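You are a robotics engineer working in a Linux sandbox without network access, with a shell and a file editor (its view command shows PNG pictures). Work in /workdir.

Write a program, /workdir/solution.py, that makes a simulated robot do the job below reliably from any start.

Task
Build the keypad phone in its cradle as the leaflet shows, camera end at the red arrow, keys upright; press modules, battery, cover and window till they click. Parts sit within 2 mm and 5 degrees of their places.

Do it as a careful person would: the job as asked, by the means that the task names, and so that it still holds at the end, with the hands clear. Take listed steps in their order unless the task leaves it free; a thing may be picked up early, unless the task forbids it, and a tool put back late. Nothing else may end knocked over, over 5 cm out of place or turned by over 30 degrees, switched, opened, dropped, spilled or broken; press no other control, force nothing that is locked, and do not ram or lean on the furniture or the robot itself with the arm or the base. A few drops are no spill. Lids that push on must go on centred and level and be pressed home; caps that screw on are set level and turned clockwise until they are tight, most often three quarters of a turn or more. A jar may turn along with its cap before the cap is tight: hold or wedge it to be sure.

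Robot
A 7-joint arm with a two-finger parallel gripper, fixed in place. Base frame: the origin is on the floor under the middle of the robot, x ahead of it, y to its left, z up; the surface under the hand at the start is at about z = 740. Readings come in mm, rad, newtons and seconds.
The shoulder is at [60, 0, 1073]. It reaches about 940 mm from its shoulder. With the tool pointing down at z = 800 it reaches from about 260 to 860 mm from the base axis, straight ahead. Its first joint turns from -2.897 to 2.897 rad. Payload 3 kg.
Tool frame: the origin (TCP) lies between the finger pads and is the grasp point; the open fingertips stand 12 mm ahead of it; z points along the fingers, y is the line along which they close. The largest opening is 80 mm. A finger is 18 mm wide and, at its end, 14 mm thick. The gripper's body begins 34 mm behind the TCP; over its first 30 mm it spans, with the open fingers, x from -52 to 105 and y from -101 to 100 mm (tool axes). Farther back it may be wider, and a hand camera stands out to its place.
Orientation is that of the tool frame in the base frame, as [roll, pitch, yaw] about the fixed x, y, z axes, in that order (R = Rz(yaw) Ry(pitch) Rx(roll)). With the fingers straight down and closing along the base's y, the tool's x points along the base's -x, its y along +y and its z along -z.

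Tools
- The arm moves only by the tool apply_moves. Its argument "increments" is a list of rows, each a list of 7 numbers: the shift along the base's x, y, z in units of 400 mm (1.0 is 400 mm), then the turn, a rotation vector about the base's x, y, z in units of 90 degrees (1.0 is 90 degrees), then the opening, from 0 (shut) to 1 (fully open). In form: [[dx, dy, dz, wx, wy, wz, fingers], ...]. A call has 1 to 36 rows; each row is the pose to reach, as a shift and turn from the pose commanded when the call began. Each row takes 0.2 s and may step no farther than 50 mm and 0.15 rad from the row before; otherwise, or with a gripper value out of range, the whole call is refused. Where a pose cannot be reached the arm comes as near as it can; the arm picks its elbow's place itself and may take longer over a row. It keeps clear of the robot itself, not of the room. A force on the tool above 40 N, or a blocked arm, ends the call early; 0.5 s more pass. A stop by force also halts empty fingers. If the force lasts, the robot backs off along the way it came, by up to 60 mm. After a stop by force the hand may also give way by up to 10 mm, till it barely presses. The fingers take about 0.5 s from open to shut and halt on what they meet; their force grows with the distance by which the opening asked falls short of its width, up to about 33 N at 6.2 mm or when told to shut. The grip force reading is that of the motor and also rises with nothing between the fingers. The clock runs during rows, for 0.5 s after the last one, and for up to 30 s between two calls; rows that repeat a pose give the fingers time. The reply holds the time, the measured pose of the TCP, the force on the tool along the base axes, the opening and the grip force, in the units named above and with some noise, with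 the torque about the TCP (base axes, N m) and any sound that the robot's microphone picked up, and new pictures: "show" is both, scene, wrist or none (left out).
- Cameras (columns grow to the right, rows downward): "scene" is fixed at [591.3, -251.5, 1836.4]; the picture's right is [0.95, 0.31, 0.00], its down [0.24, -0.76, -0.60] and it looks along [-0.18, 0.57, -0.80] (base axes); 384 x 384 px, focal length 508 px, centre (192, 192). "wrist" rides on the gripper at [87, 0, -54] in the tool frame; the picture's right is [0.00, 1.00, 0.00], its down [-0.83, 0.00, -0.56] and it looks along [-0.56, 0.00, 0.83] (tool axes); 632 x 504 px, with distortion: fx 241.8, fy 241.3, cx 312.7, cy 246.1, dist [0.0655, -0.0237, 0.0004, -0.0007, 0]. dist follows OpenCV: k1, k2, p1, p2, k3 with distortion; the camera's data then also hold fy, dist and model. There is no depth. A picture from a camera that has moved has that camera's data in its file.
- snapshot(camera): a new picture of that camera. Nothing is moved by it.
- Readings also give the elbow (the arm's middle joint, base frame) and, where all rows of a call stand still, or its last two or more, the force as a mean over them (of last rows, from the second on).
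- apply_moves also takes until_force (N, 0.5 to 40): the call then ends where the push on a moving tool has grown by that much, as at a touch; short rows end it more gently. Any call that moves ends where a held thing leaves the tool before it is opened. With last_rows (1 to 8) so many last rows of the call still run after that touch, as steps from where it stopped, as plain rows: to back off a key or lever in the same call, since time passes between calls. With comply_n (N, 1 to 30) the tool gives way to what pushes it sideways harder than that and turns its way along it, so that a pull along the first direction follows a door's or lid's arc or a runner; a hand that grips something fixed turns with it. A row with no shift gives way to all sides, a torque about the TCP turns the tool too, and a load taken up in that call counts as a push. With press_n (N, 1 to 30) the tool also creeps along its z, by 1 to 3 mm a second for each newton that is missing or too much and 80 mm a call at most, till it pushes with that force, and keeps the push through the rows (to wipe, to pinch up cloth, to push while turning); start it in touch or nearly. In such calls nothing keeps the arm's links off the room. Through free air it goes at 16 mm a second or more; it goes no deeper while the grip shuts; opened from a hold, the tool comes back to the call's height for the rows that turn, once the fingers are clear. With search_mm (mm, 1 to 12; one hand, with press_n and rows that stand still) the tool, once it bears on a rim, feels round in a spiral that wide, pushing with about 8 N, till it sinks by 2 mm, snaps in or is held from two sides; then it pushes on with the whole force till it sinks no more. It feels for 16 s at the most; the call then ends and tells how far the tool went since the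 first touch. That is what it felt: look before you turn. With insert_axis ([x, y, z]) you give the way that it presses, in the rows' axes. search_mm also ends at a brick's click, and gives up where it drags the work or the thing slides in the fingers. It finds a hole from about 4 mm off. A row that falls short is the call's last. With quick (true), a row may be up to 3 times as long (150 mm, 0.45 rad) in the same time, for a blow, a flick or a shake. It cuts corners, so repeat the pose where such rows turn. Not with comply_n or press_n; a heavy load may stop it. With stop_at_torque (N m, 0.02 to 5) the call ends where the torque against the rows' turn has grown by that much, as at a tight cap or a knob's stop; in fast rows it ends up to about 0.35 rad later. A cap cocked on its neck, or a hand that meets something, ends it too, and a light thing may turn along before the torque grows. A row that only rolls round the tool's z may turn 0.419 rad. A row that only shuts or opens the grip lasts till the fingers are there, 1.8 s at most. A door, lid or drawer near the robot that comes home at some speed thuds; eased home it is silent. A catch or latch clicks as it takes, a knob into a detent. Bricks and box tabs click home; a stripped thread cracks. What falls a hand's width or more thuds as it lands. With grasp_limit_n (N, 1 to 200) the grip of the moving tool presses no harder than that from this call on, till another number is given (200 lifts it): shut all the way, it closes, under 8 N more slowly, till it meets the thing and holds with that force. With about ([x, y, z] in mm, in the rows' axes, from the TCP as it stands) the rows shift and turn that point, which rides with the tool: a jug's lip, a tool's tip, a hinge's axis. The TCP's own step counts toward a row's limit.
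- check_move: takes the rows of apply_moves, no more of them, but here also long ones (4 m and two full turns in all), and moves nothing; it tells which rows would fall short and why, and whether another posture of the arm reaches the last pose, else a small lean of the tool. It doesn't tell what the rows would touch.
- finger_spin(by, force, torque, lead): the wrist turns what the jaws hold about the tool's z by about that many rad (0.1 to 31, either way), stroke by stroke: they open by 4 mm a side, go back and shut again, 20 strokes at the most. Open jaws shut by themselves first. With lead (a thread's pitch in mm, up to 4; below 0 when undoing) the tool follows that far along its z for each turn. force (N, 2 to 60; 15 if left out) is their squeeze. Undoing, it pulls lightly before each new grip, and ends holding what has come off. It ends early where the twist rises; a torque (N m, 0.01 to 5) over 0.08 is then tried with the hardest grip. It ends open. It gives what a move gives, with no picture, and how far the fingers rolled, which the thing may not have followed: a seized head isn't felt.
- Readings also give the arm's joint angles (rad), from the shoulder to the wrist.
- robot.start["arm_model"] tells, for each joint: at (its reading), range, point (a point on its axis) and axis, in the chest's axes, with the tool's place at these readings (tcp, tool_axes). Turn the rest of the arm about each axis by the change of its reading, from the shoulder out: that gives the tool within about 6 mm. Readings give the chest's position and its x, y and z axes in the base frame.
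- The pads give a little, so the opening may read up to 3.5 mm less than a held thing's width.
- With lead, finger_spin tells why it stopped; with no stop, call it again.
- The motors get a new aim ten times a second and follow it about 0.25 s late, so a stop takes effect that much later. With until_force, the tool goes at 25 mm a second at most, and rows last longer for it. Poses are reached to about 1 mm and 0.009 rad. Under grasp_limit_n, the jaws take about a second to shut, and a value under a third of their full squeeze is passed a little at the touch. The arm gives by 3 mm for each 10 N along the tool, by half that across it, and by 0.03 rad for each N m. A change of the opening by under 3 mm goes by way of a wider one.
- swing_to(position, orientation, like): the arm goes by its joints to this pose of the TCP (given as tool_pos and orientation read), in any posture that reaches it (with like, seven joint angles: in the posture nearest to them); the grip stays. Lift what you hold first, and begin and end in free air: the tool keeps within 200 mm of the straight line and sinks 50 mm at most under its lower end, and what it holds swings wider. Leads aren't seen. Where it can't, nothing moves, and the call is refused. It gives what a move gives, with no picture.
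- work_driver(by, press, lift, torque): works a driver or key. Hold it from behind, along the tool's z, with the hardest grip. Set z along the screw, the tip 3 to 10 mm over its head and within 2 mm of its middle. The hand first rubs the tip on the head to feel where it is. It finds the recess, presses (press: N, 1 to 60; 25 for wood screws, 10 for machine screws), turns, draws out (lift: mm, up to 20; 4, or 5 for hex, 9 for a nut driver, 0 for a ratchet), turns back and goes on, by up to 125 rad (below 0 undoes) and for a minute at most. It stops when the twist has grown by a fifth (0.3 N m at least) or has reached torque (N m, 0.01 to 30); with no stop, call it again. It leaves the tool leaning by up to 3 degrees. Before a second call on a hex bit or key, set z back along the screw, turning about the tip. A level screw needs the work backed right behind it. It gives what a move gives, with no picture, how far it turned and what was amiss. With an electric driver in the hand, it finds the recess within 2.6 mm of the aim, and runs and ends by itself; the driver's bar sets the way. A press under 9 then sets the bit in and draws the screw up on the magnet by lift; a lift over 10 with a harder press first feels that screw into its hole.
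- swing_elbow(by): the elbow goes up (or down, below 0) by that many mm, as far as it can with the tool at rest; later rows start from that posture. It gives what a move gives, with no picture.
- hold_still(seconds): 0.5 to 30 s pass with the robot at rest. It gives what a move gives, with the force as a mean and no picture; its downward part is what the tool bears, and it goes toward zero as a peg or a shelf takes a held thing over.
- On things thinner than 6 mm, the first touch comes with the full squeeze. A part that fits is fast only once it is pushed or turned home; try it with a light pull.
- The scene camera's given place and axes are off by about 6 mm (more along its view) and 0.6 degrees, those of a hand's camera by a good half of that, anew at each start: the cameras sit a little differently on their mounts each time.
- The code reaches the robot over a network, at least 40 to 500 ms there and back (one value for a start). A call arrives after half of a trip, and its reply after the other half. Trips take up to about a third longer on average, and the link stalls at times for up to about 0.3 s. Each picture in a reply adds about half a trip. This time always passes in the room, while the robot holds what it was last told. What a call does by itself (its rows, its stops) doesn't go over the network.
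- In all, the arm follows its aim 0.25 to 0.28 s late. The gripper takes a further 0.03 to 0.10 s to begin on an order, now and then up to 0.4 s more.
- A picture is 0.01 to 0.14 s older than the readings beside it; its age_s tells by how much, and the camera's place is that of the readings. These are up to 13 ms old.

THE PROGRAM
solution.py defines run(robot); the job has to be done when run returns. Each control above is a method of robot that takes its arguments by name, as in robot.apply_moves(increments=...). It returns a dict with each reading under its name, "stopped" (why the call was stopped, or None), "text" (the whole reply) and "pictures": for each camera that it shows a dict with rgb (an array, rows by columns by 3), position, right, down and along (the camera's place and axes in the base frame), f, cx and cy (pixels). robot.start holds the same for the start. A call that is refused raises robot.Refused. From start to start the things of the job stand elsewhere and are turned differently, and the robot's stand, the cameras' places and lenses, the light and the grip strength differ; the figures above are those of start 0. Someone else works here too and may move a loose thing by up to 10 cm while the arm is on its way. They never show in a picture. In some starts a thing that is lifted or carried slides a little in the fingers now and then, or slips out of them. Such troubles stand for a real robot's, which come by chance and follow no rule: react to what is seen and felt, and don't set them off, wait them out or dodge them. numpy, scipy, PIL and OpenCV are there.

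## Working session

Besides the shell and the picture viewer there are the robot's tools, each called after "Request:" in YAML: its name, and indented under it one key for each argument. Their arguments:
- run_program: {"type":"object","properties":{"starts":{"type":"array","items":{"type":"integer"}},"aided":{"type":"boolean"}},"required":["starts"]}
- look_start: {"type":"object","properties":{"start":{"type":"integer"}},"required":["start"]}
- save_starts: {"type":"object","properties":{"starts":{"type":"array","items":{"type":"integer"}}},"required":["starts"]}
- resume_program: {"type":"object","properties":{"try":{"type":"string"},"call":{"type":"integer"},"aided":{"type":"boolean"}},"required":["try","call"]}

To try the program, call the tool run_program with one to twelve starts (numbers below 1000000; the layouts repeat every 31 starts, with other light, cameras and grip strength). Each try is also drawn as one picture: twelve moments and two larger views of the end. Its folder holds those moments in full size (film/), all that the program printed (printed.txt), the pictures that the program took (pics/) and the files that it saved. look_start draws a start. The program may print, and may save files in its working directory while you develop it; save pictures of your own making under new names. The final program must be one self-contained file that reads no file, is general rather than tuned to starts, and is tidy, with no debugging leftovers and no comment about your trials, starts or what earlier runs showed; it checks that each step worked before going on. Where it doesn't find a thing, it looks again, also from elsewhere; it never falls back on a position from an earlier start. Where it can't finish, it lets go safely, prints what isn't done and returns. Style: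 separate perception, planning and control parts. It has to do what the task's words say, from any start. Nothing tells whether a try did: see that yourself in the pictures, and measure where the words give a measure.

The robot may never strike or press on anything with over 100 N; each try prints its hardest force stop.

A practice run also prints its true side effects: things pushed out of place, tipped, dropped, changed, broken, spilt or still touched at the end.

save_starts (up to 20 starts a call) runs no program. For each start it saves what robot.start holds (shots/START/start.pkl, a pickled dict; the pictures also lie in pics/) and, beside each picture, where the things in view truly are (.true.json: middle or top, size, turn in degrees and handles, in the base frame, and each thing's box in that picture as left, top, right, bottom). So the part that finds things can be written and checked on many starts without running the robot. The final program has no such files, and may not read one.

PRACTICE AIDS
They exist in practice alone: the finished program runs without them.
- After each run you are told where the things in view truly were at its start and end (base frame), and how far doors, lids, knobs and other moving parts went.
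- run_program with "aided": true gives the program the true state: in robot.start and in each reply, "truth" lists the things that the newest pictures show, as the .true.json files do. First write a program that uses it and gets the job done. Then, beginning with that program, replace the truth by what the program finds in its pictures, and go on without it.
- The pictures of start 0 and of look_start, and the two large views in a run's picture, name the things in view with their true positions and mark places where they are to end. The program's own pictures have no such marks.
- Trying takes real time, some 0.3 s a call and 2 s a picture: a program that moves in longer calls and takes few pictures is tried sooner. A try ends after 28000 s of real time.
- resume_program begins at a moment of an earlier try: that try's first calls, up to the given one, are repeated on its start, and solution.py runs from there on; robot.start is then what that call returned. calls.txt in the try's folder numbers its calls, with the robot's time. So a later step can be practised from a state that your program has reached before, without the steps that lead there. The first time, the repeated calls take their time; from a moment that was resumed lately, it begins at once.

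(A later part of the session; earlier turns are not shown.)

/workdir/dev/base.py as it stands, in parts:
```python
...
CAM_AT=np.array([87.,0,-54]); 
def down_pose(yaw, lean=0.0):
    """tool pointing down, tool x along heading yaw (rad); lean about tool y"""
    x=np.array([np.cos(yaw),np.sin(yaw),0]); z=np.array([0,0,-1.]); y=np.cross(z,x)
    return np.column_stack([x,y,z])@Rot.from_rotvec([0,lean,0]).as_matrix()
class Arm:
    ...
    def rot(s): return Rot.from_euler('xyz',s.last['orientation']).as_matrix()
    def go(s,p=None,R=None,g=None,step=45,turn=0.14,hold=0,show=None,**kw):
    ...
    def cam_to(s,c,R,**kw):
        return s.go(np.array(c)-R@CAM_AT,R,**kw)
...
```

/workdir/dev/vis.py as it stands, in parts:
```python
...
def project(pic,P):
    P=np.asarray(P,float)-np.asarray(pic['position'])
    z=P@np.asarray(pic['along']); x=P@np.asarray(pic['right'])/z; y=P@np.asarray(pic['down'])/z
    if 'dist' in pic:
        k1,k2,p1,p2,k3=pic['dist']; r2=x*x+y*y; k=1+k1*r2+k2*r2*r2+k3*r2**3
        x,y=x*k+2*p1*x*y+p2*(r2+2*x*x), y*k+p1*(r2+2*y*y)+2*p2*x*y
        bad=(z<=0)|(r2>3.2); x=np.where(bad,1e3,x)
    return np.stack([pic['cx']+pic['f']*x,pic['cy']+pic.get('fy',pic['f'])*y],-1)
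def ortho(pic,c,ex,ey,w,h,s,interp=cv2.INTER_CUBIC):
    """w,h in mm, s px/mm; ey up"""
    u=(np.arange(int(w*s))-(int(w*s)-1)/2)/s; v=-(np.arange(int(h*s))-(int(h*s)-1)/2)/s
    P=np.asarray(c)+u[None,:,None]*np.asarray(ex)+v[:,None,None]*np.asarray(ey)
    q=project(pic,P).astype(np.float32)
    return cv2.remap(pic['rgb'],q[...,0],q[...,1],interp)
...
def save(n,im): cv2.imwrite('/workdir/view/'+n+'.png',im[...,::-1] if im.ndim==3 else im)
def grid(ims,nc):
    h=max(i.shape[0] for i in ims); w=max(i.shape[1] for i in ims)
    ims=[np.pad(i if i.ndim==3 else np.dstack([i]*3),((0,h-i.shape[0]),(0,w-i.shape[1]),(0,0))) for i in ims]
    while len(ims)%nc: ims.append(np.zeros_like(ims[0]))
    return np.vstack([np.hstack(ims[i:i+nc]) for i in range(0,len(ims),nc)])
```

```bash
cd /workdir && cat $(ls -d runs/* | tail -1)/printed.txt | cut -c1-200
```

```text
go 2.0 [1.6 0.6 0.3] [-6.8  -1.01  0.66] None
zero 2.9 [1.5 0.6 0.5] [-5.41 -2.45  0.65] None
zero 3.8 [1.5 0.6 0.5] [-5.41 -2.45  0.65] None
zero 4.7 [1.5 0.6 0.5] [-5.41 -2.45  0.65] None
zero 5.7 [1.5 0.6 0.5] [-5.41 -2.45  0.65] None
zero 6.6 [1.5 0.6 0.5] [-5.41 -2.45  0.65] None
zero 7.5 [1.5 0.6 0.5] [-5.41 -2.45  0.65] None
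zero 8.4 [1.5 0.6 0.5] [-5.41 -2.45  0.65] None
zero 9.3 [1.5 0.6 0.5] [-5.41 -2.45  0.65] None
zero5 11.1 [1.5 0.6 0.5] [-5.41 -2.45  0.65] None
zero5 12.8 [1.5 0.6 0.5] [-5.41 -2.45  0.65] None
zero5 14.5 [1.5 0.6 0.5] [-5.41 -2.45  0.65] None
zero5 16.2 [1.5 0.6 0.5] [-5.41 -2.45  0.65] None
0.01 17.1 [1.49 0.6  0.5 ] [-5.41 -2.45  0.65] None
0.01 18.0 [1.48 0.6  0.5 ] [-5.41 -2.45  0.65] None
0.01 18.9 [1.47 0.6  0.5 ] [-5.41 -2.45  0.65] None
0.01 19.8 [1.46 0.6  0.5 ] [-5.41 -2.45  0.65] None
0.01 20.7 [1.45 0.6  0.5 ] [-5.41 -2.45  0.65] None
0.01 21.6 [1.44 0.6  0.5 ] [-5.41 -2.45  0.65] None
0.01 22.5 [1.43 0.6  0.5 ] [-5.41 -2.45  0.65] None
0.01 23.4 [1.42 0.6  0.5 ] [-5.41 -2.45  0.65] None
0.1 24.3 [1.32 0.6  0.5 ] [-5.41 -2.45  0.65] None
0.1 25.3 [ 0.02 -0.3   0.5 ] [-5.41 -2.45  0.65] None
0.1 26.2 [ 0.02 -0.3   0.5 ] [-5.41 -2.45  0.65] None
0.1 27.1 [-0.08 -0.3   0.5 ] [-5.41 -2.45  0.65] None
0.1 28.1 [0.92 0.6  0.2 ] [-5.41 -2.45  0.65] None
0.1 28.9 [0.72 0.5  0.2 ] [-5.41 -2.45  0.65] None
0.1 29.9 [0.62 0.5  0.2 ] [-5.41 -2.45  0.65] None
0.1 30.8 [0.52 0.5  0.2 ] [-5.41 -2.45  0.65] None
0.3+hold 32.5 [0.22 0.5  0.2 ] [-5.41 -2.45  0.65] None
0.3+hold 34.3 [ 0.12  0.5  -0.3 ] [-5.41 -2.45  0.65] None
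0.3+hold 36.0 [-0.28  0.6  -0.3 ] [-5.41 -2.45  0.65] None
0.3+hold 37.8 [ 0.32 -0.7   0.5 ] [-5.41 -2.45  0.65] None
0.3+hold 39.5 [0.02 0.5  0.6 ] [-5.41 -2.45  0.65] None
0.3+hold 41.3 [-0.28  0.5   0.6 ] [-5.41 -2.45  0.65] None
0.3+hold 43.0 [0.52 0.2  0.4 ] [-5.41 -2.45  0.65] None
0.3+hold 44.7 [ 0.12 -0.9   1.6 ] [-5.41 -2.45  0.65] None
-1z until 45.6 [-1.08 -0.5   1.2 ] [-5.41 -2.45  0.65] None
-1z until 46.6 [-0.98  0.7   1.2 ] [-5.41 -2.45  0.65] None
-1z until 47.5 [-0.78  0.5  -0.2 ] [-6.8  -1.01  0.66] None
-1z until 48.4 [-1.08 -0.5  -0.1 ] [-5.41 -2.45  0.65] None
-1z until 49.3 [-0.78  0.6  -0.1 ] [-6.8  -1.01  0.66] None
-1z until 50.2 [-0.78  0.1   0.4 ] [-4.69 -1.75 -1.35] None
-1z until 51.2 [-1.08  0.4   0.6 ] [-5.41 -2.45  0.65] None
-1z until 52.1 [-0.08  0.2   0.4 ] [-5.41 -2.45  0.65] None
-1z comply 53.0 [0.02 0.8  0.2 ] [-5.41 -2.45  0.65] None
-1z comply 54.0 [0.02 1.   0.4 ] [-5.41 -2.45  0.65] None
-1z comply 54.9 [-0.18  1.1   0.2 ] [-5.41 -2.45  0.65] None
-1z comply 55.8 [-0.08  1.    0.2 ] [-5.41 -2.45  0.65] None
-1z comply 56.7 [0.02 1.1  0.3 ] [-5.41 -2.45  0.65] None
-1z comply 57.6 [-0.18  1.    0.2 ] [-5.41 -2.45  0.65] None
-1z comply 58.5 [-0.08  0.9   0.2 ] [-5.41 -2.45  0.65] None
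-1z comply 59.4 [-0.08  1.1   0.2 ] [-6.11 -1.73  0.66] None
+1z quick 60.4 [0.02 0.9  0.4 ] [-5.41 -2.45  0.65] None
+1z quick 61.3 [-0.08  1.2   0.5 ] [-5.41 -2.45  0.65] None
+1z quick 62.2 [-0.28  0.2   0.4 ] [-5.41 -2.45  0.65] None
+1z quick 63.1 [-0.18  0.6   0.9 ] [-5.41 -2.45  0.65] None
+1z quick 64.1 [-0.18  0.2   1.  ] [-5.41 -2.45  0.65] None
+1z quick 65.0 [-0.18  0.2   1.  ] [-5.41 -2.45  0.65] None
+1z quick 65.9 [0.02 0.4  0.7 ] [-5.41 -2.45  0.65] None
+1z quick 66.8 [0.02 1.4  0.8 ] [-6.11 -1.73  0.66] None
-5z rows 68.5 [-0.18  0.9   1.8 ] [-5.41 -2.45  0.65] None
-5z rows 70.2 [-0.08  1.1   1.5 ] [-5.41 -2.45  0.65] None
-5z rows 71.9 [-0.28  0.7   0.9 ] [-5.41 -2.45  0.65] None
-5z rows 73.7 [-0.08  1.4   0.6 ] [-5.41 -2.45  0.65] None
-5z rows 75.4 [0.72 0.7  0.6 ] [-5.41 -2.44 -1.35] None
-5z rows 77.1 [ 0.22 -0.1   0.4 ] [-6.08 -0.31 -0.34] None
+5z 78.0 [-0.68  0.3   1.6 ] [-4.69 -1.75 -0.35] None
+5z 78.9 [-0.48 -0.7   0.3 ] [-4.69 -1.75 -0.35] None
+5z 79.8 [-0.68 -0.1   0.7 ] [-4.69 -1.75 -0.35] None
+5z 80.8 [-0.38  0.2   0.7 ] [-4.69 -1.75 -0.35] None
+5z 81.7 [-0.38  0.1   0.9 ] [-4.69 -1.75 -0.35] None
+5z 82.6 [-0.58 -0.1   0.4 ] [-6.08 -0.31 -0.34] None
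press 83.5 [-0.68 -0.1  -0.6 ] [-4.69 -1.75 -0.35] None
press 84.5 [-0.58  0.   -1.5 ] [-4.69 -1.75 -0.35] None
press 85.4 [-0.38  0.1  -2.5 ] [-4.69 -1.75 -0.35] None
press 86.3 [-0.58  0.   -3.8 ] [-4.69 -1.75 -0.35] None
time_s: 86.3
tool_pos: [427.7, 480.0, 838.2]
orientation: [-3.137, -0.002, -2.374]
contact_force: [0.0, -0.8, 0.0]
moment: [-0.01, 0.0, 0.03]
finger_gap: 80.1
gripper_force: 0.1
joint angles: [0.852, 0.51, 0.066, 2.007, -0.061, 0.628, 0.192]
elbow: [204.6, 176.9, 1309.1]
joints allow a turn about the tool's z of: [2.443, -4.363]
chest position: [-0.0, 0.0, 1073.2]
chest axes: [[1.0, 0.0, 0.0], [0.0, 1.0, 0.0], [0.0, 0.0, 1.0]]
```

```bash
cd /workdir && cat > dev/ex5.py <<'E'
def run(robot):
    a=Arm(robot)
    np.set_printoptions(precision=2,suppress=True)
    def err(tag):
        print(tag,a.last['time_s'],a.pos-a.p,1000*Rot.from_matrix(a.rot@a.R.T).as_rotvec(),a.last['stopped'])
    def rows(tag,ds,w=(0,0,0),**kw):
        try:
            a.last=robot.apply_moves(increments=[[d[0]/400,d[1]/400,d[2]/400]+[v/(np.pi/2) for v in w]+[1] for d in ds],**kw)
        except robot.Refused as e:
            print(tag,'refused',e); return
        a.p=a.p+ds[-1]; a.R=Rot.from_rotvec(w).as_matrix()@a.R; err(tag)
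    R=down_pose(np.radians(-136))
    a.go([425,480,850],R); err('go')
    for i in range(6): rows('0.2x',[(0.2,0,0)],comply_n=30)
    for i in range(6): rows('-0.2x',[(-0.2,0,0)],comply_n=30)
    for i in range(3): rows('0.5y',[(0,0.5,0)],comply_n=30)
    for i in range(3): rows('-0.5y',[(0,-0.5,0)],comply_n=30)
    for i in range(3): rows('wz 3',[(0,0,0)],(0,0,0.003),comply_n=30)
    for i in range(3): rows('wx 3',[(0,0,0.1)],(0.003,0,0),comply_n=30)
    for i in range(2): rows('-10z',[(0,0,-10)],comply_n=30)
    for i in range(2): rows('+10z',[(0,0,5),(0,0,10)],comply_n=30)
    for i in range(2): rows('40x',[(40,0,0)],comply_n=30)
    for i in range(2): rows('-40x',[(-20,0,0),(-40,0,0)],comply_n=30)
    for i in range(3): rows('-3z until',[(0,0,-1),(0,0,-2),(0,0,-3)],comply_n=30,until_force=3)
    for i in range(2): rows('zero',[(0,0,0)])
    for i in range(2): rows('zero c',[(0,0,0)],comply_n=30)
    for i in range(3): rows('big rot',[(0,0,0)],(0,0,0.14),comply_n=30)
    out=[]
    T={t['name']:t for t in robot.start['truth']}
    A=np.array([0.,0,0])
    def look(name,c,yaw,lean,d,roll=0):
        R=down_pose(np.radians(yaw))@Rot.from_euler('yx',[lean,roll],degrees=True).as_matrix()
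        al=R@np.array([-0.40,0,0.917])
        cam=np.array(c)-al*d
        p=cam-R@CAM_AT
        if p[2]<790: cam=cam-al*(790-p[2])/abs(al[2])
        a.cam_to(cam,R,hold=3)
        r=robot.snapshot(camera='wrist'); out.append((name,c,r)); print(name,r['tool_pos'],r['orientation'])
    for n,c in [('cradle',[420,490,755]),('shell',[360,578,751]),('main',[283,657,756]),('cover',[488,395,750])]:
        for yaw,lean,d,roll in [(-136,0,90,0),(-136,15,130,0),(-136,-15,110,0),(-46,0,90,0),(-46,15,120,0),(-1,0,100,0),(-226,0,90,0),(-226,15,120,0),(-181,0,160,0)]:
            if n=='main' and lean>0 and yaw==-136: lean=5
            look(n,c,yaw,lean,d,roll)
        a.go(a.p+[0,0,40],down_pose(np.radians(-136)))
    pickle.dump(out,open('out.pkl','wb'))
E
cat dev/base.py dev/ex5.py > solution.py
```

```text
(no output)
```

Request:
run_program:
  starts: [10]
  aided: true

```text
start 10: the program crashed; ended at 45 s after 45 calls; force stops 0; side effects: none; picture: runs/008_start10/film.png
truly, at the start (base frame, mm): back shell middle [360.0, 578.0, 751.0], turned -46.0 degrees; main board middle [283.0, 657.0, 756.0], turned -46.0 degrees; number keypad middle [401.0, 321.0, 758.0], turned -54.0 degrees; call keypad middle [456.0, 244.0, 758.0], turned -54.0 degrees; charging port middle [171.0, 499.0, 756.0], turned -46.0 degrees; flat battery middle [245.0, 466.0, 757.0], turned -46.0 degrees; vibration motor middle [122.0, 550.0, 756.0], turned -46.0 degrees; loudspeaker middle [214.0, 541.0, 756.0], turned -46.0 degrees; square camera middle [165.0, 591.0, 756.0], turned -46.0 degrees; display middle [512.0, 303.0, 757.0], turned -54.0 degrees; earpiece middle [550.0, 250.0, 757.0], turned -54.0 degrees; front cover middle [488.0, 395.0,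 750.0], turned 112.0 degrees; screen window middle [605.0, 345.0, 755.0], turned -54.0 degrees; parts board middle [259.0, 574.0, 747.0], turned -46.0 degrees; parts board middle [517.0, 322.0, 747.0], turned -54.0 degrees; leaflet middle [640.0, 613.0, 873.0], turned -47.0 degrees
truly, at the end (base frame, mm): back shell middle [360.0, 578.0, 751.0], turned -46.0 degrees; main board middle [283.0, 657.0, 756.0], turned -46.0 degrees; number keypad middle [401.0, 321.0, 758.0], turned -54.0 degrees; call keypad middle [456.0, 244.0, 758.0], turned -54.0 degrees; charging port middle [171.0, 499.0, 756.0], turned -46.0 degrees; flat battery middle [245.0, 466.0, 757.0], turned -46.0 degrees; vibration motor middle [122.0, 550.0, 756.0], turned -46.0 degrees; loudspeaker middle [214.0, 541.0, 756.0], turned -46.0 degrees; square camera middle [165.0, 591.0, 756.0], turned -46.0 degrees; display middle [512.0, 303.0, 757.0], turned -54.0 degrees; front cover middle [488.0, 395.0, 750.0], turned 112.0 degrees; screen window middle [605.0, 345.0, 755.0], turned -54.0 degrees; leaflet middle [640.0, 613.0, 873.0], turned -47.0 degrees; parts board middle [259.0, 574.0, 747.0], turned -46.0 degrees; parts board middle [517.0, 322.0, 747.0], turned -54.0 degrees
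.2x 6.6 [1.6 0.4 0.5] [-5.41 -2.45  0.65] None
0.2x 7.5 [1.4 0.4 0.5] [-5.41 -2.45  0.65] None
-0.2x 8.4 [1.6 0.4 0.5] [-5.41 -2.45  0.65] None
-0.2x 9.3 [1.8 0.4 0.5] [-5.41 -2.45  0.65] None
-0.2x 10.3 [2.  0.4 0.5] [-5.41 -2.45  0.65] None
-0.2x 11.2 [1.1 0.5 0.6] [-5.41 -2.45  0.65] None
-0.2x 12.1 [1.3 0.4 0.6] [-5.41 -2.45  0.65] None
-0.2x 13.0 [1.5 0.4 0.6] [-5.41 -2.45  0.65] None
0.5y 13.9 [ 1.5 -0.1  0.6] [-5.41 -2.45  0.65] None
0.5y 14.9 [1.6 0.7 0.5] [-5.41 -2.45  0.65] None
0.5y 15.8 [1.7 0.2 0.5] [-5.41 -2.45  0.65] None
-0.5y 16.7 [1.7 0.6 0.5] [-5.41 -2.45  0.65] None
-0.5y 17.6 [1.7 1.1 0.5] [-5.41 -2.45  0.65] None
-0.5y 18.6 [1.7 0.7 0.4] [-5.41 -2.45  0.65] None
wz 3 19.5 [1.6 0.7 0.3] [-5.41 -2.46 -2.35] None
wz 3 20.4 [1.6 0.7 0.3] [-5.39 -2.49  2.65] None
wz 3 21.4 [1.6 0.7 0.3] [-5.39 -2.49 -0.35] None
wx 3 22.3 [1.5 0.5 0.2] [ 0.08 -3.98 -0.36] None
wx 3 23.2 [1.6 0.6 0.2] [-2.92 -3.98 -0.37] None
wx 3 24.1 [1.6 0.6 0.1] [-5.92 -3.98 -0.37] None
-10z 25.0 [ 1.5  0.8 -0. ] [-5.92 -3.98 -0.37] None
-10z 26.0 [1.5 0.7 0.7] [-5.92 -3.98 -0.37] None
+10z 27.1 [1.5 0.6 0.5] [-5.92 -3.98 -0.37] None
+10z 28.2 [1.4 0.7 0.5] [-5.92 -3.98 -0.37] None
40x 29.1 [1.4 1.3 0.3] [-6.46 -0.31  0.65] None
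40x 30.0 [1.7 1.4 1.2] [-1.51  0.36 -0.34] None
-40x 31.1 [1.4 0.2 0.9] [-0.13 -3.9  -2.35] None
-40x 32.3 [1.4 0.9 0.1] [-0.13 -3.9  -2.35] None
-3z until 33.6 [1.6 0.3 0.7] [ 1.29 -2.5  -2.34] None
-3z until 34.9 [2.  0.3 1.1] [ 1.29 -2.5  -2.34] None
-3z until 36.2 [1.9 0.3 0.9] [-0.11 -1.07 -2.34] None
zero 37.1 [1.9 0.3 1.1] [ 1.29 -2.5  -2.34] None
zero 38.0 [1.9 0.3 1. ] [-0.11 -1.07 -2.34] None
zero c 39.0 [1.9 0.3 1. ] [ 1.29 -2.5  -2.34] None
zero c 39.9 [1.9 0.3 1. ] [ 1.29 -2.5  -2.34] None
big rot 40.8 [1.7 0.5 1.1] [ 1.63 -2.29 -0.34] None
big rot 41.7 [1.5 0.7 1.2] [ 0.09 -3.29  5.65] None
big rot 42.6 [1.4 0.8 0.1] [ 1.47 -3.61  0.65] None
Traceback (most recent call last):
  File "solution.py", line 80, in run
    look(n,c,yaw,lean,d,roll)
    ~~~~^^^^^^^^^^^^^^^^^^^^^
  File "solution.py", line 76, in look
    r=robot.snapshot(camera='wrist'); out.append((name,c,r)); print(name,r['tool_pos'],r['orientation'])
                                                                         ~^^^^^^^^^^^^
KeyError: 'tool_pos'
```

```bash
cd /workdir && head -50 $(ls -d runs/* | tail -1)/printed.txt | cut -c1-200
```

```text
go 2.0 [1.6 0.6 0.3] [-6.8  -1.01  0.66] None
0.2x 2.9 [1.3 0.6 0.5] [-5.41 -2.45  0.65] None
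0.2x 3.8 [1.1 0.6 0.5] [-5.41 -2.45  0.65] None
0.2x 4.7 [0.9 0.6 0.5] [-5.41 -2.45  0.65] None
0.2x 5.7 [1.9 0.3 0.5] [-5.41 -2.45  0.65] None
0.2x 6.6 [1.6 0.4 0.5] [-5.41 -2.45  0.65] None
0.2x 7.5 [1.4 0.4 0.5] [-5.41 -2.45  0.65] None
-0.2x 8.4 [1.6 0.4 0.5] [-5.41 -2.45  0.65] None
-0.2x 9.3 [1.8 0.4 0.5] [-5.41 -2.45  0.65] None
-0.2x 10.3 [2.  0.4 0.5] [-5.41 -2.45  0.65] None
-0.2x 11.2 [1.1 0.5 0.6] [-5.41 -2.45  0.65] None
-0.2x 12.1 [1.3 0.4 0.6] [-5.41 -2.45  0.65] None
-0.2x 13.0 [1.5 0.4 0.6] [-5.41 -2.45  0.65] None
0.5y 13.9 [ 1.5 -0.1  0.6] [-5.41 -2.45  0.65] None
0.5y 14.9 [1.6 0.7 0.5] [-5.41 -2.45  0.65] None
0.5y 15.8 [1.7 0.2 0.5] [-5.41 -2.45  0.65] None
-0.5y 16.7 [1.7 0.6 0.5] [-5.41 -2.45  0.65] None
-0.5y 17.6 [1.7 1.1 0.5] [-5.41 -2.45  0.65] None
-0.5y 18.6 [1.7 0.7 0.4] [-5.41 -2.45  0.65] None
wz 3 19.5 [1.6 0.7 0.3] [-5.41 -2.46 -2.35] None
wz 3 20.4 [1.6 0.7 0.3] [-5.39 -2.49  2.65] None
wz 3 21.4 [1.6 0.7 0.3] [-5.39 -2.49 -0.35] None
wx 3 22.3 [1.5 0.5 0.2] [ 0.08 -3.98 -0.36] None
wx 3 23.2 [1.6 0.6 0.2] [-2.92 -3.98 -0.37] None
wx 3 24.1 [1.6 0.6 0.1] [-5.92 -3.98 -0.37] None
-10z 25.0 [ 1.5  0.8 -0. ] [-5.92 -3.98 -0.37] None
-10z 26.0 [1.5 0.7 0.7] [-5.92 -3.98 -0.37] None
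+10z 27.1 [1.5 0.6 0.5] [-5.92 -3.98 -0.37] None
+10z 28.2 [1.4 0.7 0.5] [-5.92 -3.98 -0.37] None
40x 29.1 [1.4 1.3 0.3] [-6.46 -0.31  0.65] None
40x 30.0 [1.7 1.4 1.2] [-1.51  0.36 -0.34] None
-40x 31.1 [1.4 0.2 0.9] [-0.13 -3.9  -2.35] None
-40x 32.3 [1.4 0.9 0.1] [-0.13 -3.9  -2.35] None
-3z until 33.6 [1.6 0.3 0.7] [ 1.29 -2.5  -2.34] None
-3z until 34.9 [2.  0.3 1.1] [ 1.29 -2.5  -2.34] None
-3z until 36.2 [1.9 0.3 0.9] [-0.11 -1.07 -2.34] None
zero 37.1 [1.9 0.3 1.1] [ 1.29 -2.5  -2.34] None
zero 38.0 [1.9 0.3 1. ] [-0.11 -1.07 -2.34] None
zero c 39.0 [1.9 0.3 1. ] [ 1.29 -2.5  -2.34] None
zero c 39.9 [1.9 0.3 1. ] [ 1.29 -2.5  -2.34] None
big rot 40.8 [1.7 0.5 1.1] [ 1.63 -2.29 -0.34] None
big rot 41.7 [1.5 0.7 1.2] [ 0.09 -3.29  5.65] None
big rot 42.6 [1.4 0.8 0.1] [ 1.47 -3.61  0.65] None
Traceback (most recent call last):
  File "solution.py", line 80, in run
    look(n,c,yaw,lean,d,roll)
```

```bash
cd /workdir && cat > dev/ex6.py <<'E'
def run(robot):
    a=Arm(robot)
    np.set_printoptions(precision=2,suppress=True)
    a.go([425,480,850],down_pose(np.radians(-136)))
    out=[]
    def look(name,c,yaw,lean,d,roll=0):
        R=down_pose(np.radians(yaw))@Rot.from_euler('yx',[lean,roll],degrees=True).as_matrix()
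        al=R@np.array([-0.40,0,0.917])
        cam=np.array(c)-al*d
        p=cam-R@CAM_AT
        if p[2]<790: cam=cam-al*(790-p[2])/abs(al[2])
        a.cam_to(cam,R,hold=3)
        r=a.go(show='wrist'); r.pop('truth'); out.append((name,c,r)); print(name,r['tool_pos'],r['orientation'])
    for n,c in [('cradle',[420,490,755]),('shell',[360,578,751]),('main',[283,657,756]),('cover',[488,395,750])]:
        for yaw,lean,d,roll in [(-136,0,90,0),(-136,15,130,0),(-136,-15,110,0),(-46,0,90,0),(-46,15,120,0),(-1,0,100,0),(-91,0,90,0),(-226,0,90,0),(-226,15,120,0),(-181,0,160,0)]:
            if n=='main' and lean>0 and yaw==-136: lean=5
            look(n,c,yaw,lean,d,roll)
        a.go(a.p+[0,0,40],down_pose(np.radians(-136)))
    a.go([425,480,850])
    for g in (1,0.6,0.3,0.1,0):
        a.go(g=g,hold=4); r=a.go(show='wrist'); out.append(('fing',g,r)); print(g,r['finger_gap'],r['gripper_force'])
    print(robot.snapshot(camera='wrist').keys())
    pickle.dump(out,open('out.pkl','wb'))
E
cat dev/base.py dev/ex6.py > solution.py
```

```text
(no output)
```

Request:
run_program:
  starts: [10]
  aided: true

```text
start 10: the program ran to its end; ended at 173 s after 97 calls; force stops 0; side effects: none; picture: runs/009_start10/film.png
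truly, at the start (base frame, mm): back shell middle [360.0, 578.0, 751.0], turned -46.0 degrees; main board middle [283.0, 657.0, 756.0], turned -46.0 degrees; number keypad middle [401.0, 321.0, 758.0], turned -54.0 degrees; call keypad middle [456.0, 244.0, 758.0], turned -54.0 degrees; charging port middle [171.0, 499.0, 756.0], turned -46.0 degrees; flat battery middle [245.0, 466.0, 757.0], turned -46.0 degrees; vibration motor middle [122.0, 550.0, 756.0], turned -46.0 degrees; loudspeaker middle [214.0, 541.0, 756.0], turned -46.0 degrees; square camera middle [165.0, 591.0, 756.0], turned -46.0 degrees; display middle [512.0, 303.0, 757.0], turned -54.0 degrees; earpiece middle [550.0, 250.0, 757.0], turned -54.0 degrees; front cover middle [488.0, 395.0, 750.0], turned 112.0 degrees; screen window middle [605.0, 345.0, 755.0], turned -54.0 degrees; parts board middle [259.0, 574.0, 747.0], turned -46.0 degrees; parts board middle [517.0, 322.0, 747.0], turned -54.0 degrees; leaflet middle [640.0, 613.0, 873.0], turned -47.0 degrees
truly, at the end (base frame, mm): back shell middle [360.0, 578.0, 751.0], turned -46.0 degrees; main board middle [283.0, 657.0, 756.0], turned -46.0 degrees; number keypad middle [401.0, 321.0, 758.0], turned -54.0 degrees; call keypad middle [456.0, 244.0, 758.0], turned -54.0 degrees; charging port middle [171.0, 499.0, 756.0], turned -46.0 degrees; flat battery middle [245.0, 466.0, 757.0], turned -46.0 degrees; vibration motor middle [122.0, 550.0, 756.0], turned -46.0 degrees; loudspeaker middle [214.0, 541.0, 756.0], turned -46.0 degrees; square camera middle [165.0, 591.0, 756.0], turned -46.0 degrees; display middle [512.0, 303.0, 757.0], turned -54.0 degrees; front cover middle [488.0, 395.0, 750.0], turned 112.0 degrees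; screen window middle [605.0, 345.0, 755.0], turned -54.0 degrees; parts board middle [517.0, 322.0, 747.0], turned -54.0 degrees; parts board middle [259.0, 574.0, 747.0], turned -46.0 degrees; leaflet middle [640.0, 613.0, 873.0], turned -47.0 degrees
cradle [457.0, 525.7, 789.6] [3.142, 0.002, -2.373]
cradle [457.9, 526.2, 808.7] [-3.14, -0.263, -2.372]
cradle [440.9, 510.4, 810.7] [-3.14, 0.26, -2.375]
cradle [387.9, 525.8, 790.3] [3.14, 0.002, -0.806]
cradle [384.4, 527.7, 799.4] [-3.14, -0.258, -0.801]
cradle [372.1, 491.3, 793.1] [-3.141, -0.002, -0.017]
cradle [421.2, 538.9, 790.6] [3.14, 0.0, -1.588]
cradle [453.1, 455.1, 789.3] [-3.14, -0.002, 2.34]
cradle [454.8, 454.1, 798.9] [-3.14, -0.26, 2.344]
cradle [442.3, 488.8, 847.6] [3.141, 0.0, 3.124]
shell [393.5, 610.6, 790.8] [-3.14, 0.0, -2.376]
shell [396.9, 613.8, 804.7] [-3.136, -0.26, -2.374]
shell [381.2, 598.6, 806.0] [-3.14, 0.26, -2.375]
shell [327.7, 610.6, 790.2] [-3.141, 0.0, -0.799]
shell [323.7, 614.4, 794.2] [-3.14, -0.258, -0.805]
shell [313.7, 578.6, 789.8] [-3.14, -0.003, -0.019]
shell [359.9, 624.3, 789.7] [3.14, 0.004, -1.585]
shell [392.4, 544.0, 789.6] [-3.138, -0.002, 2.344]
shell [396.5, 542.0, 796.0] [3.142, -0.26, 2.34]
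shell [384.1, 577.4, 844.3] [3.142, -0.005, 3.122]
main [319.0, 690.0, 791.3] [3.142, 0.002, -2.375]
main [313.9, 685.3, 818.9] [3.141, -0.084, -2.376]
main [305.8, 677.6, 812.4] [-3.14, 0.264, -2.375]
main [248.7, 691.8, 787.9] [-3.141, 0.002, -0.801]
main [247.0, 694.1, 798.4] [-3.14, -0.262, -0.803]
main [236.6, 658.1, 794.1] [-3.14, -0.002, -0.014]
main [283.1, 705.7, 789.2] [3.14, 0.0, -1.585]
main [316.9, 622.4, 790.4] [-3.138, -0.004, 2.339]
main [319.1, 619.7, 800.0] [3.14, -0.262, 2.342]
main [307.0, 656.4, 849.3] [-3.142, 0.002, 3.124]
cover [522.8, 426.9, 790.1] [3.141, 0.003, -2.372]
cover [525.2, 430.3, 803.3] [3.138, -0.262, -2.372]
cover [510.0, 415.7, 806.1] [-3.14, 0.263, -2.376]
cover [455.6, 429.0, 790.4] [-3.14, -0.002, -0.799]
cover [451.7, 433.1, 794.3] [-3.14, -0.258, -0.803]
cover [442.8, 395.7, 791.5] [-3.138, -0.005, -0.014]
cover [489.0, 441.7, 791.6] [3.14, 0.0, -1.585]
cover [520.3, 362.4, 790.1] [3.14, -0.002, 2.34]
cover [524.3, 357.5, 793.4] [3.14, -0.263, 2.342]
cover [510.5, 396.2, 843.1] [-3.141, -0.002, 3.122]
1 80.1 0.2
0.6 48.0 0.0
0.3 24.0 0.1
0.1 8.0 0.1
0 0.2 34.9
dict_keys(['stopped', 'text', 'taken', 'truth', 'pictures'])
```

```bash
cd /workdir && python3 - <<'E'
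import sys; sys.path.insert(0,'/workdir/dev')
from vis import *
o=pickle.load(open('/workdir/runs/009_start10/out.pkl','rb'))
save('raw',grid([o[i][2]['pictures']['wrist']['rgb'] for i in (0,3,10,13,20,23,30,33,36)],3))
save('fing',grid([cv2.resize(o[i][2]['pictures']['wrist']['rgb'][280:504,156:476],None,fx=3,fy=3,interpolation=cv2.INTER_CUBIC) for i in (40,41,42,44)],2))
from scipy.spatial.transform import Rotation as Rot
np.set_printoptions(precision=4,suppress=True)
for n,c,r in o[:12]:
    R=Rot.from_euler('xyz',r['orientation']).as_matrix(); p=r['pictures']['wrist']
    print(R.T@(p['position']-r['tool_pos']),R.T@p['right'],R.T@p['along'],p['age_s'])
E
```

```text
[ 86.5142  -0.6998 -53.6729] [0.0001 1.     0.0002] [-0.5613 -0.0001  0.8275] 0.048
[ 86.3821  -0.6888 -53.4805] [ 0.0004  1.     -0.0006] [-0.5625  0.0008  0.8268] 0.033
[ 86.5844  -0.7864 -53.5581] [-0.0006  1.0001  0.0012] [-0.5619 -0.0013  0.8272] 0.035
[ 87.3804   0.0505 -53.3749] [0.0004 1.     0.0001] [-0.5628  0.0003  0.8266] 0.036
[ 87.2805   0.1542 -53.2949] [-0.0003  1.      0.0004] [-0.5616 -0.0005  0.8274] 0.044
[ 87.2301   0.5874 -53.426 ] [ 0.0001  1.     -0.0006] [-0.5623  0.0005  0.827 ] 0.024
[ 87.3043  -0.4169 -53.4007] [ 0.0009  1.     -0.0008] [-0.5618  0.0012  0.8272] 0.039
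[ 85.7482  -0.1285 -53.4285] [ 0.0002  1.     -0.0004] [-0.5626  0.0005  0.8268] 0.032
[ 85.7826  -0.0799 -53.4431] [-0.0006  1.     -0.0006] [-0.5628  0.0001  0.8266] 0.053
[ 86.3007  -0.6868 -53.2004] [0.0006 1.     0.0006] [-0.5633 -0.0001  0.8263] 0.053
[ 86.766   -0.7427 -53.2989] [ 0.0014  1.     -0.0003] [-0.563   0.001   0.8265] 0.025
[ 86.5966  -0.9785 -53.222 ] [ 0.0011  1.     -0.0005] [-0.5619  0.0011  0.8271] 0.023
```

View /workdir/view/raw.png

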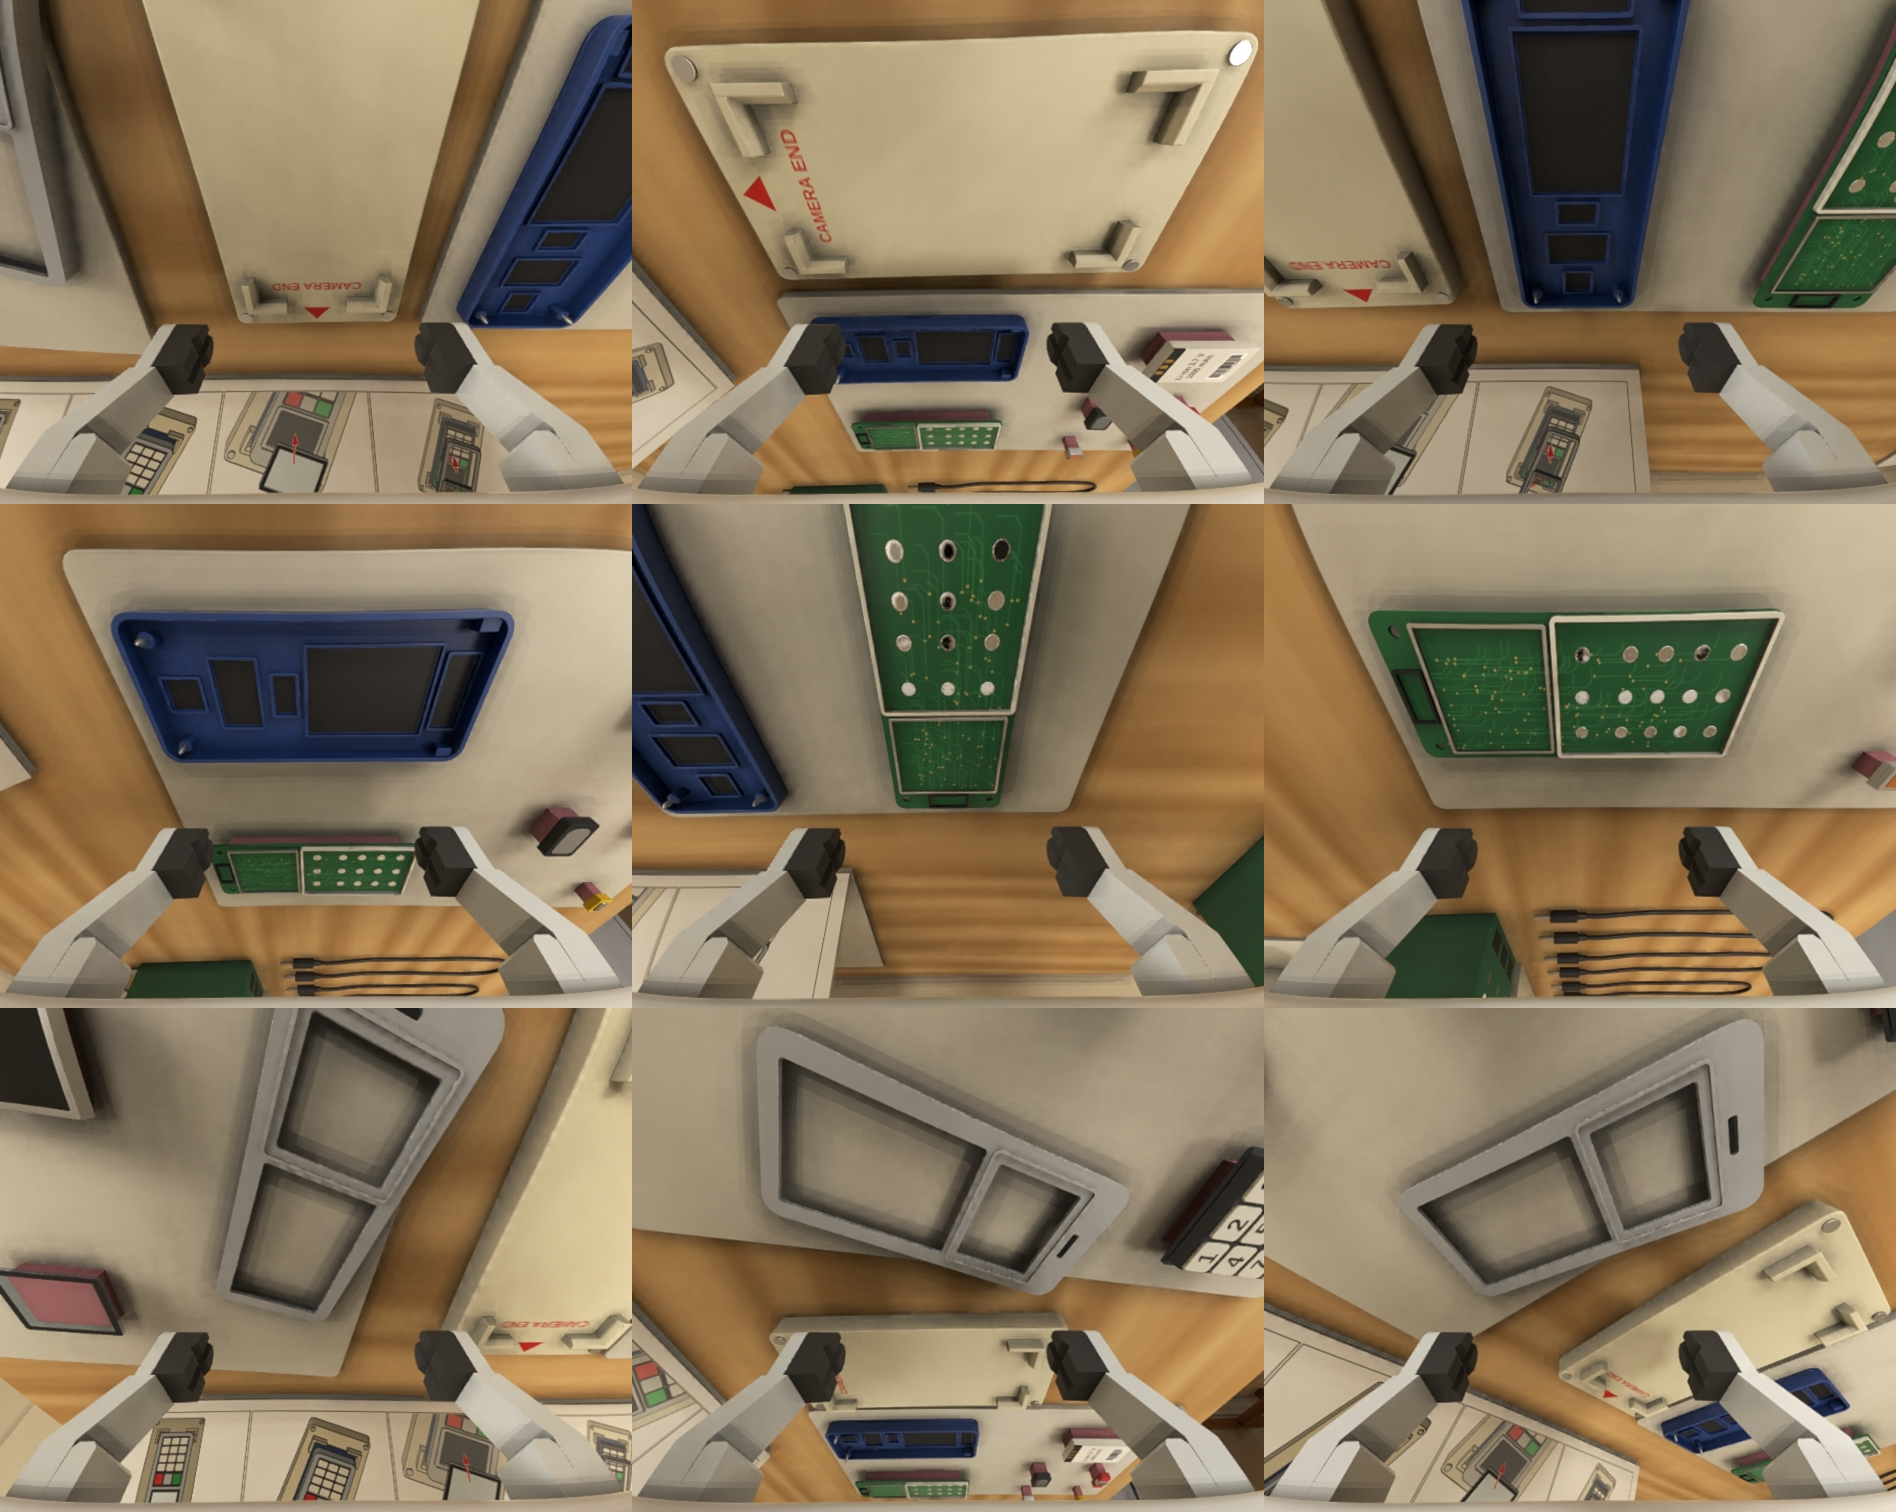

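View /workdir/view/fing.png

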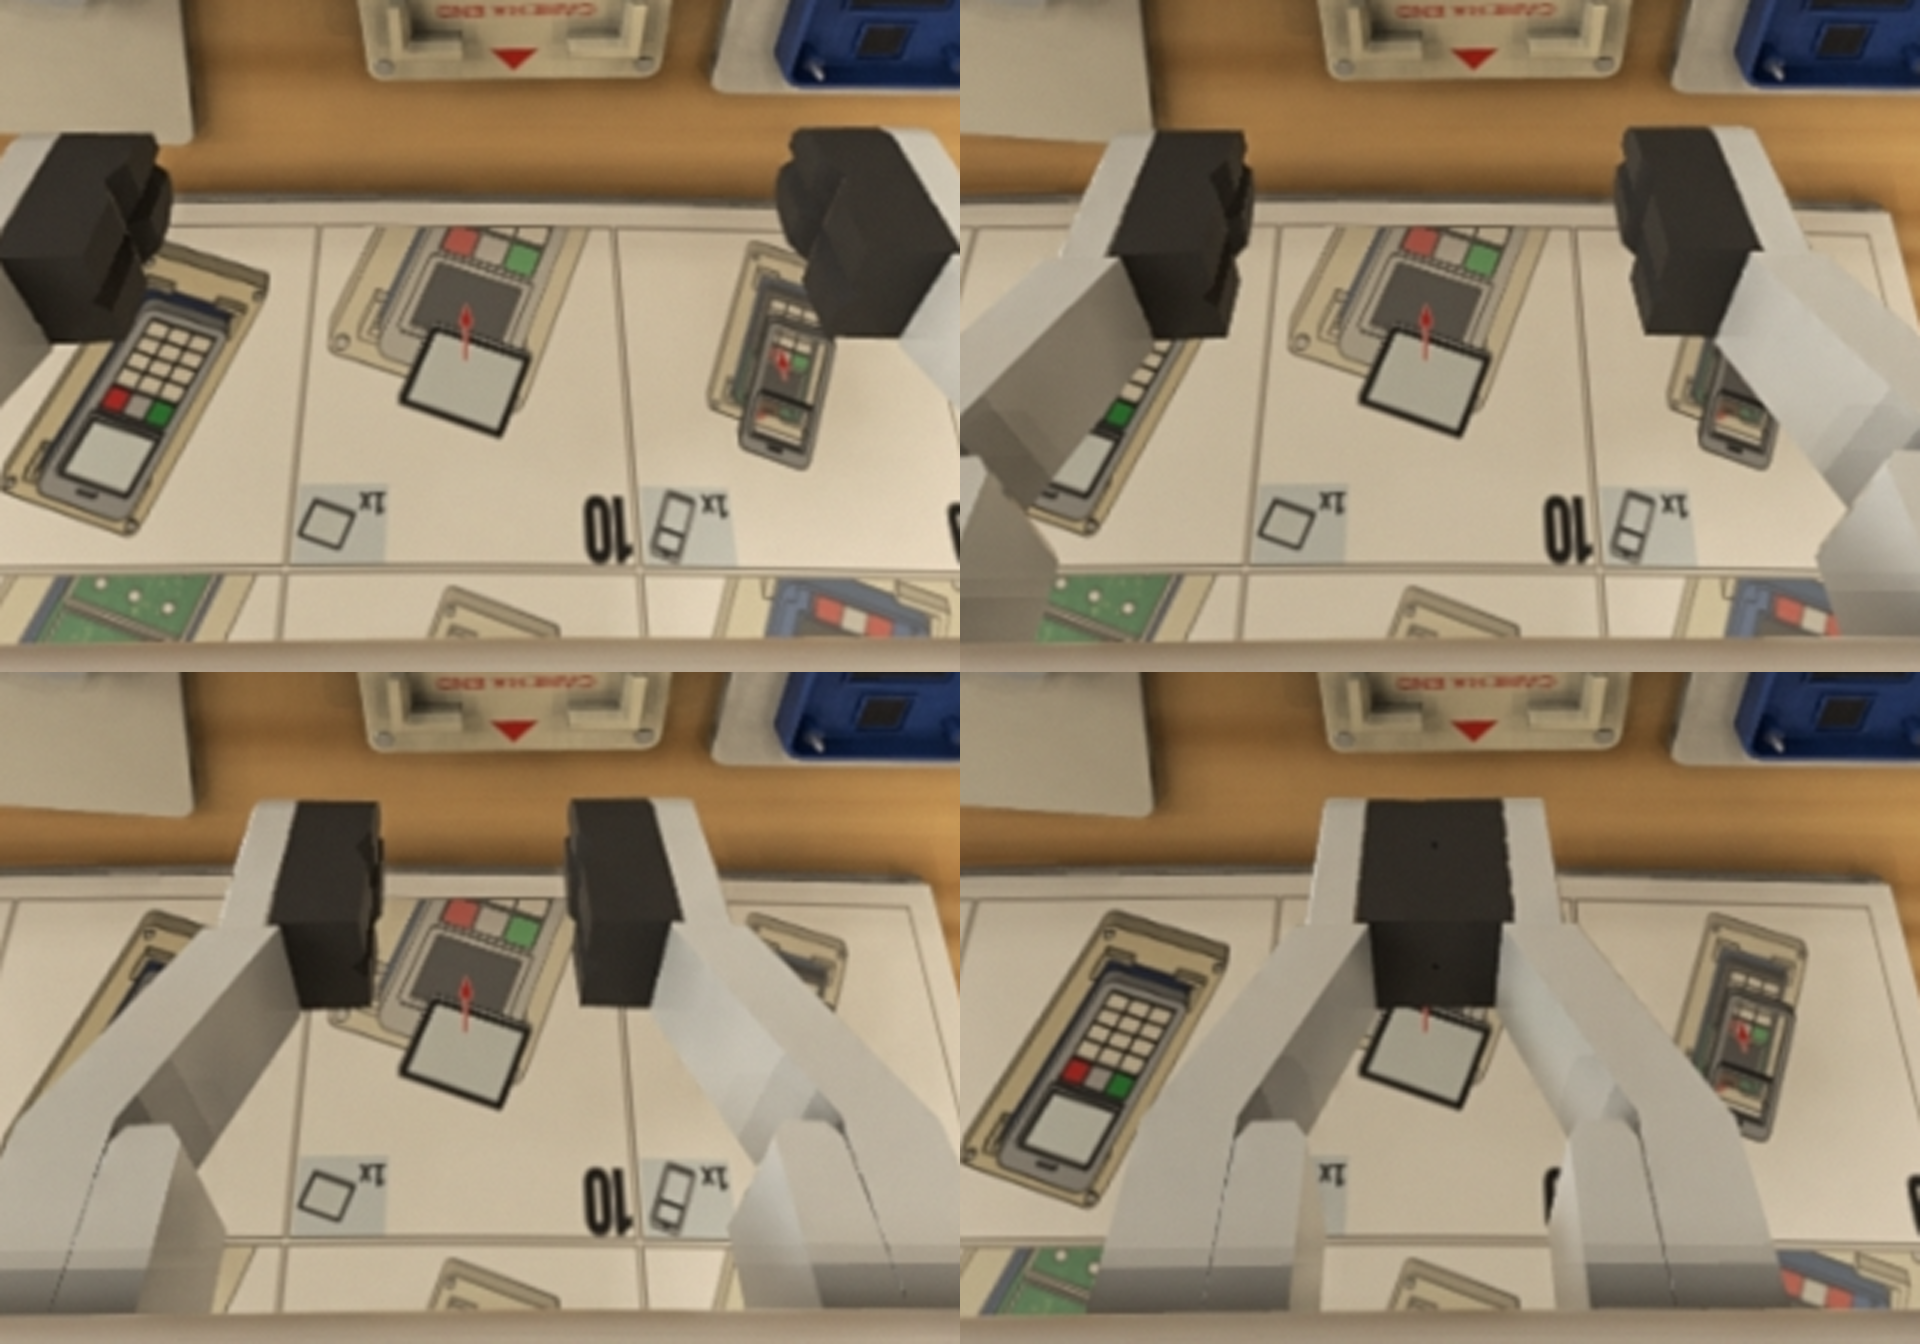

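```bash
cd /workdir && cat > dev/ba.py <<'E'
import sys; sys.path.insert(0,'/workdir/dev')
from vis import *
from scipy.spatial.transform import Rotation as Rot
from scipy.optimize import least_squares
from scipy.sparse import lil_matrix
np.set_printoptions(precision=3,suppress=True)
o=pickle.load(open('/workdir/runs/009_start10/out.pkl','rb'))[:40]
pics=[r['pictures']['wrist'] for n,c,r in o]
A=[];b=[]
for n,c,r in o:
    R=Rot.from_euler('xyz',r['orientation']).as_matrix(); p=r['pictures']['wrist']
    A.append(np.hstack([R,np.eye(3)])); b.append(p['position']-r['tool_pos'])
x=np.linalg.lstsq(np.vstack(A),np.concatenate(b),rcond=None)[0]; print('mount,offset',x)
res=(np.concatenate(b)-np.vstack(A)@x).reshape(-1,3); print(res.std(0)); print(res[::3])
Rc=[Rot.from_euler('xyz',r['orientation']).as_matrix().T@np.column_stack([p[k] for k in('right','down','along')]) for (n,c,r),p in zip(o,pics)]
print(np.round(np.mean(Rc,0),5).tolist())
sift=cv2.SIFT_create(contrastThreshold=0.02)
F=[]
S=3.0
for (n,c,r),p in zip(o,pics):
    cen=np.array([c[0],c[1],755.]); im=ortho(p,cen,[1,0,0],[0,1,0],300,300,S)
    kp,de=sift.detectAndCompute(cv2.cvtColor(im,cv2.COLOR_RGB2GRAY),None)
    uv=np.array([k.pt for k in kp]); P=cen+np.c_[(uv[:,0]-449.5)/S,-(uv[:,1]-449.5)/S,np.zeros(len(uv))]
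    q=project(p,P); ok=(q[:,1]<318)&(q[:,1]>8)&(q[:,0]>8)&(q[:,0]<624)&(np.array([k.size for k in kp])<14)
    F.append((P[ok],q[ok],de[ok]))
M=[]
bf=cv2.BFMatcher()
for i in range(40):
  for j in range(i):
    if len(F[i][2])<3 or len(F[j][2])<3: continue
    for m,m2 in bf.knnMatch(F[i][2],F[j][2],k=2):
        if m.distance<0.7*m2.distance and np.linalg.norm(F[i][0][m.queryIdx]-F[j][0][m.trainIdx])<20:
            M.append((i,j,*F[i][1][m.queryIdx],*F[j][1][m.trainIdx]))
M=np.array(M); print(len(M))
I=M[:,0].astype(int);J=M[:,1].astype(int)
C0=np.array([p['position'] for p in pics]); R0=np.array([np.column_stack([p[k] for k in('right','down','along')]) for p in pics])
p=pics[0]
def rays(q,x):
    K=np.array([[p['f']*(1+x[6]),0,p['cx']+x[7]],[0,p['fy']*(1+x[6]),p['cy']+x[8]],[0,0,1]])
    d=np.array(p['dist'],float); d[0]+=x[9]
    u=cv2.undistortPointsIter(q[:,None,:].astype(np.float64),K,d,None,None,(3,30,1e-9))[:,0]
    v=np.c_[u,np.ones(len(u))]; return v/np.linalg.norm(v,axis=1)[:,None]
def res(x,ret=False):
    x=np.r_[x,np.zeros(10-len(x))]
    C=C0+R0@x[:3]; R=R0@Rot.from_rotvec(x[3:6]).as_matrix()
    a=np.einsum('nij,nj->ni',R[I],rays(M[:,2:4],x)); b=np.einsum('nij,nj->ni',R[J],rays(M[:,4:6],x))
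    n=np.cross(a,b); n/=np.linalg.norm(n,axis=1)[:,None]
    return np.einsum('ni,ni->n',C[I]-C[J],n)
for k in (6,7,9,10):
    s=least_squares(res,np.zeros(k),loss='cauchy',f_scale=0.3,x_scale=[1,1,1,.01,.01,.01,.01,1,1,.01][:k],diff_step=None)
    print(k,np.round(s.x,4).tolist(),np.median(np.abs(s.fun)),s.cost)
print(np.median(np.abs(res(np.zeros(6)))))
E
python3 dev/ba.py
```

```text
mount,offset [ 86.592   0.006 -53.651   0.552  -0.649  -0.266]
[0.124 0.146 0.169]
[[-0.005  0.196  0.288]
 [-0.039  0.05  -0.012]
 [-0.142 -0.07   0.015]
 [-0.272 -0.049 -0.185]
 [ 0.221 -0.    -0.021]
 [ 0.034  0.182 -0.045]
 [ 0.041 -0.284 -0.243]
 [ 0.095  0.042 -0.261]
 [-0.025 -0.113  0.117]
 [ 0.024 -0.108 -0.031]
 [-0.064  0.034 -0.125]
 [-0.103 -0.307  0.142]
 [-0.101 -0.066  0.015]
 [ 0.116  0.017  0.142]]
[[0.0002, -0.82688, -0.56238], [0.99999, 0.00012, 0.00019], [-7e-05, -0.56238, 0.82687]]
8161
6 [-0.2471, 1.1939, 7.7411, 0.0001, 0.0008, 0.0062] 0.15506074111798185 356.53693859498804
7 [-0.2463, 1.1977, 7.7811, 0.0001, 0.0008, 0.0062, -0.0004] 0.1545999417384447 356.5214601094141
9 [-0.3273, 1.1844, 7.8728, 0.0014, 0.0001, 0.0062, -0.0013, -0.3976, -0.3666] 0.15411066624320924 354.978785729225
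10 [-0.3293, 1.1904, 7.8473, 0.0016, 0.0002, 0.0062, -0.0015, -0.383, -0.4214, 0.0006] 0.15376274062937867 354.8683672709632
1.2549039064443945
```

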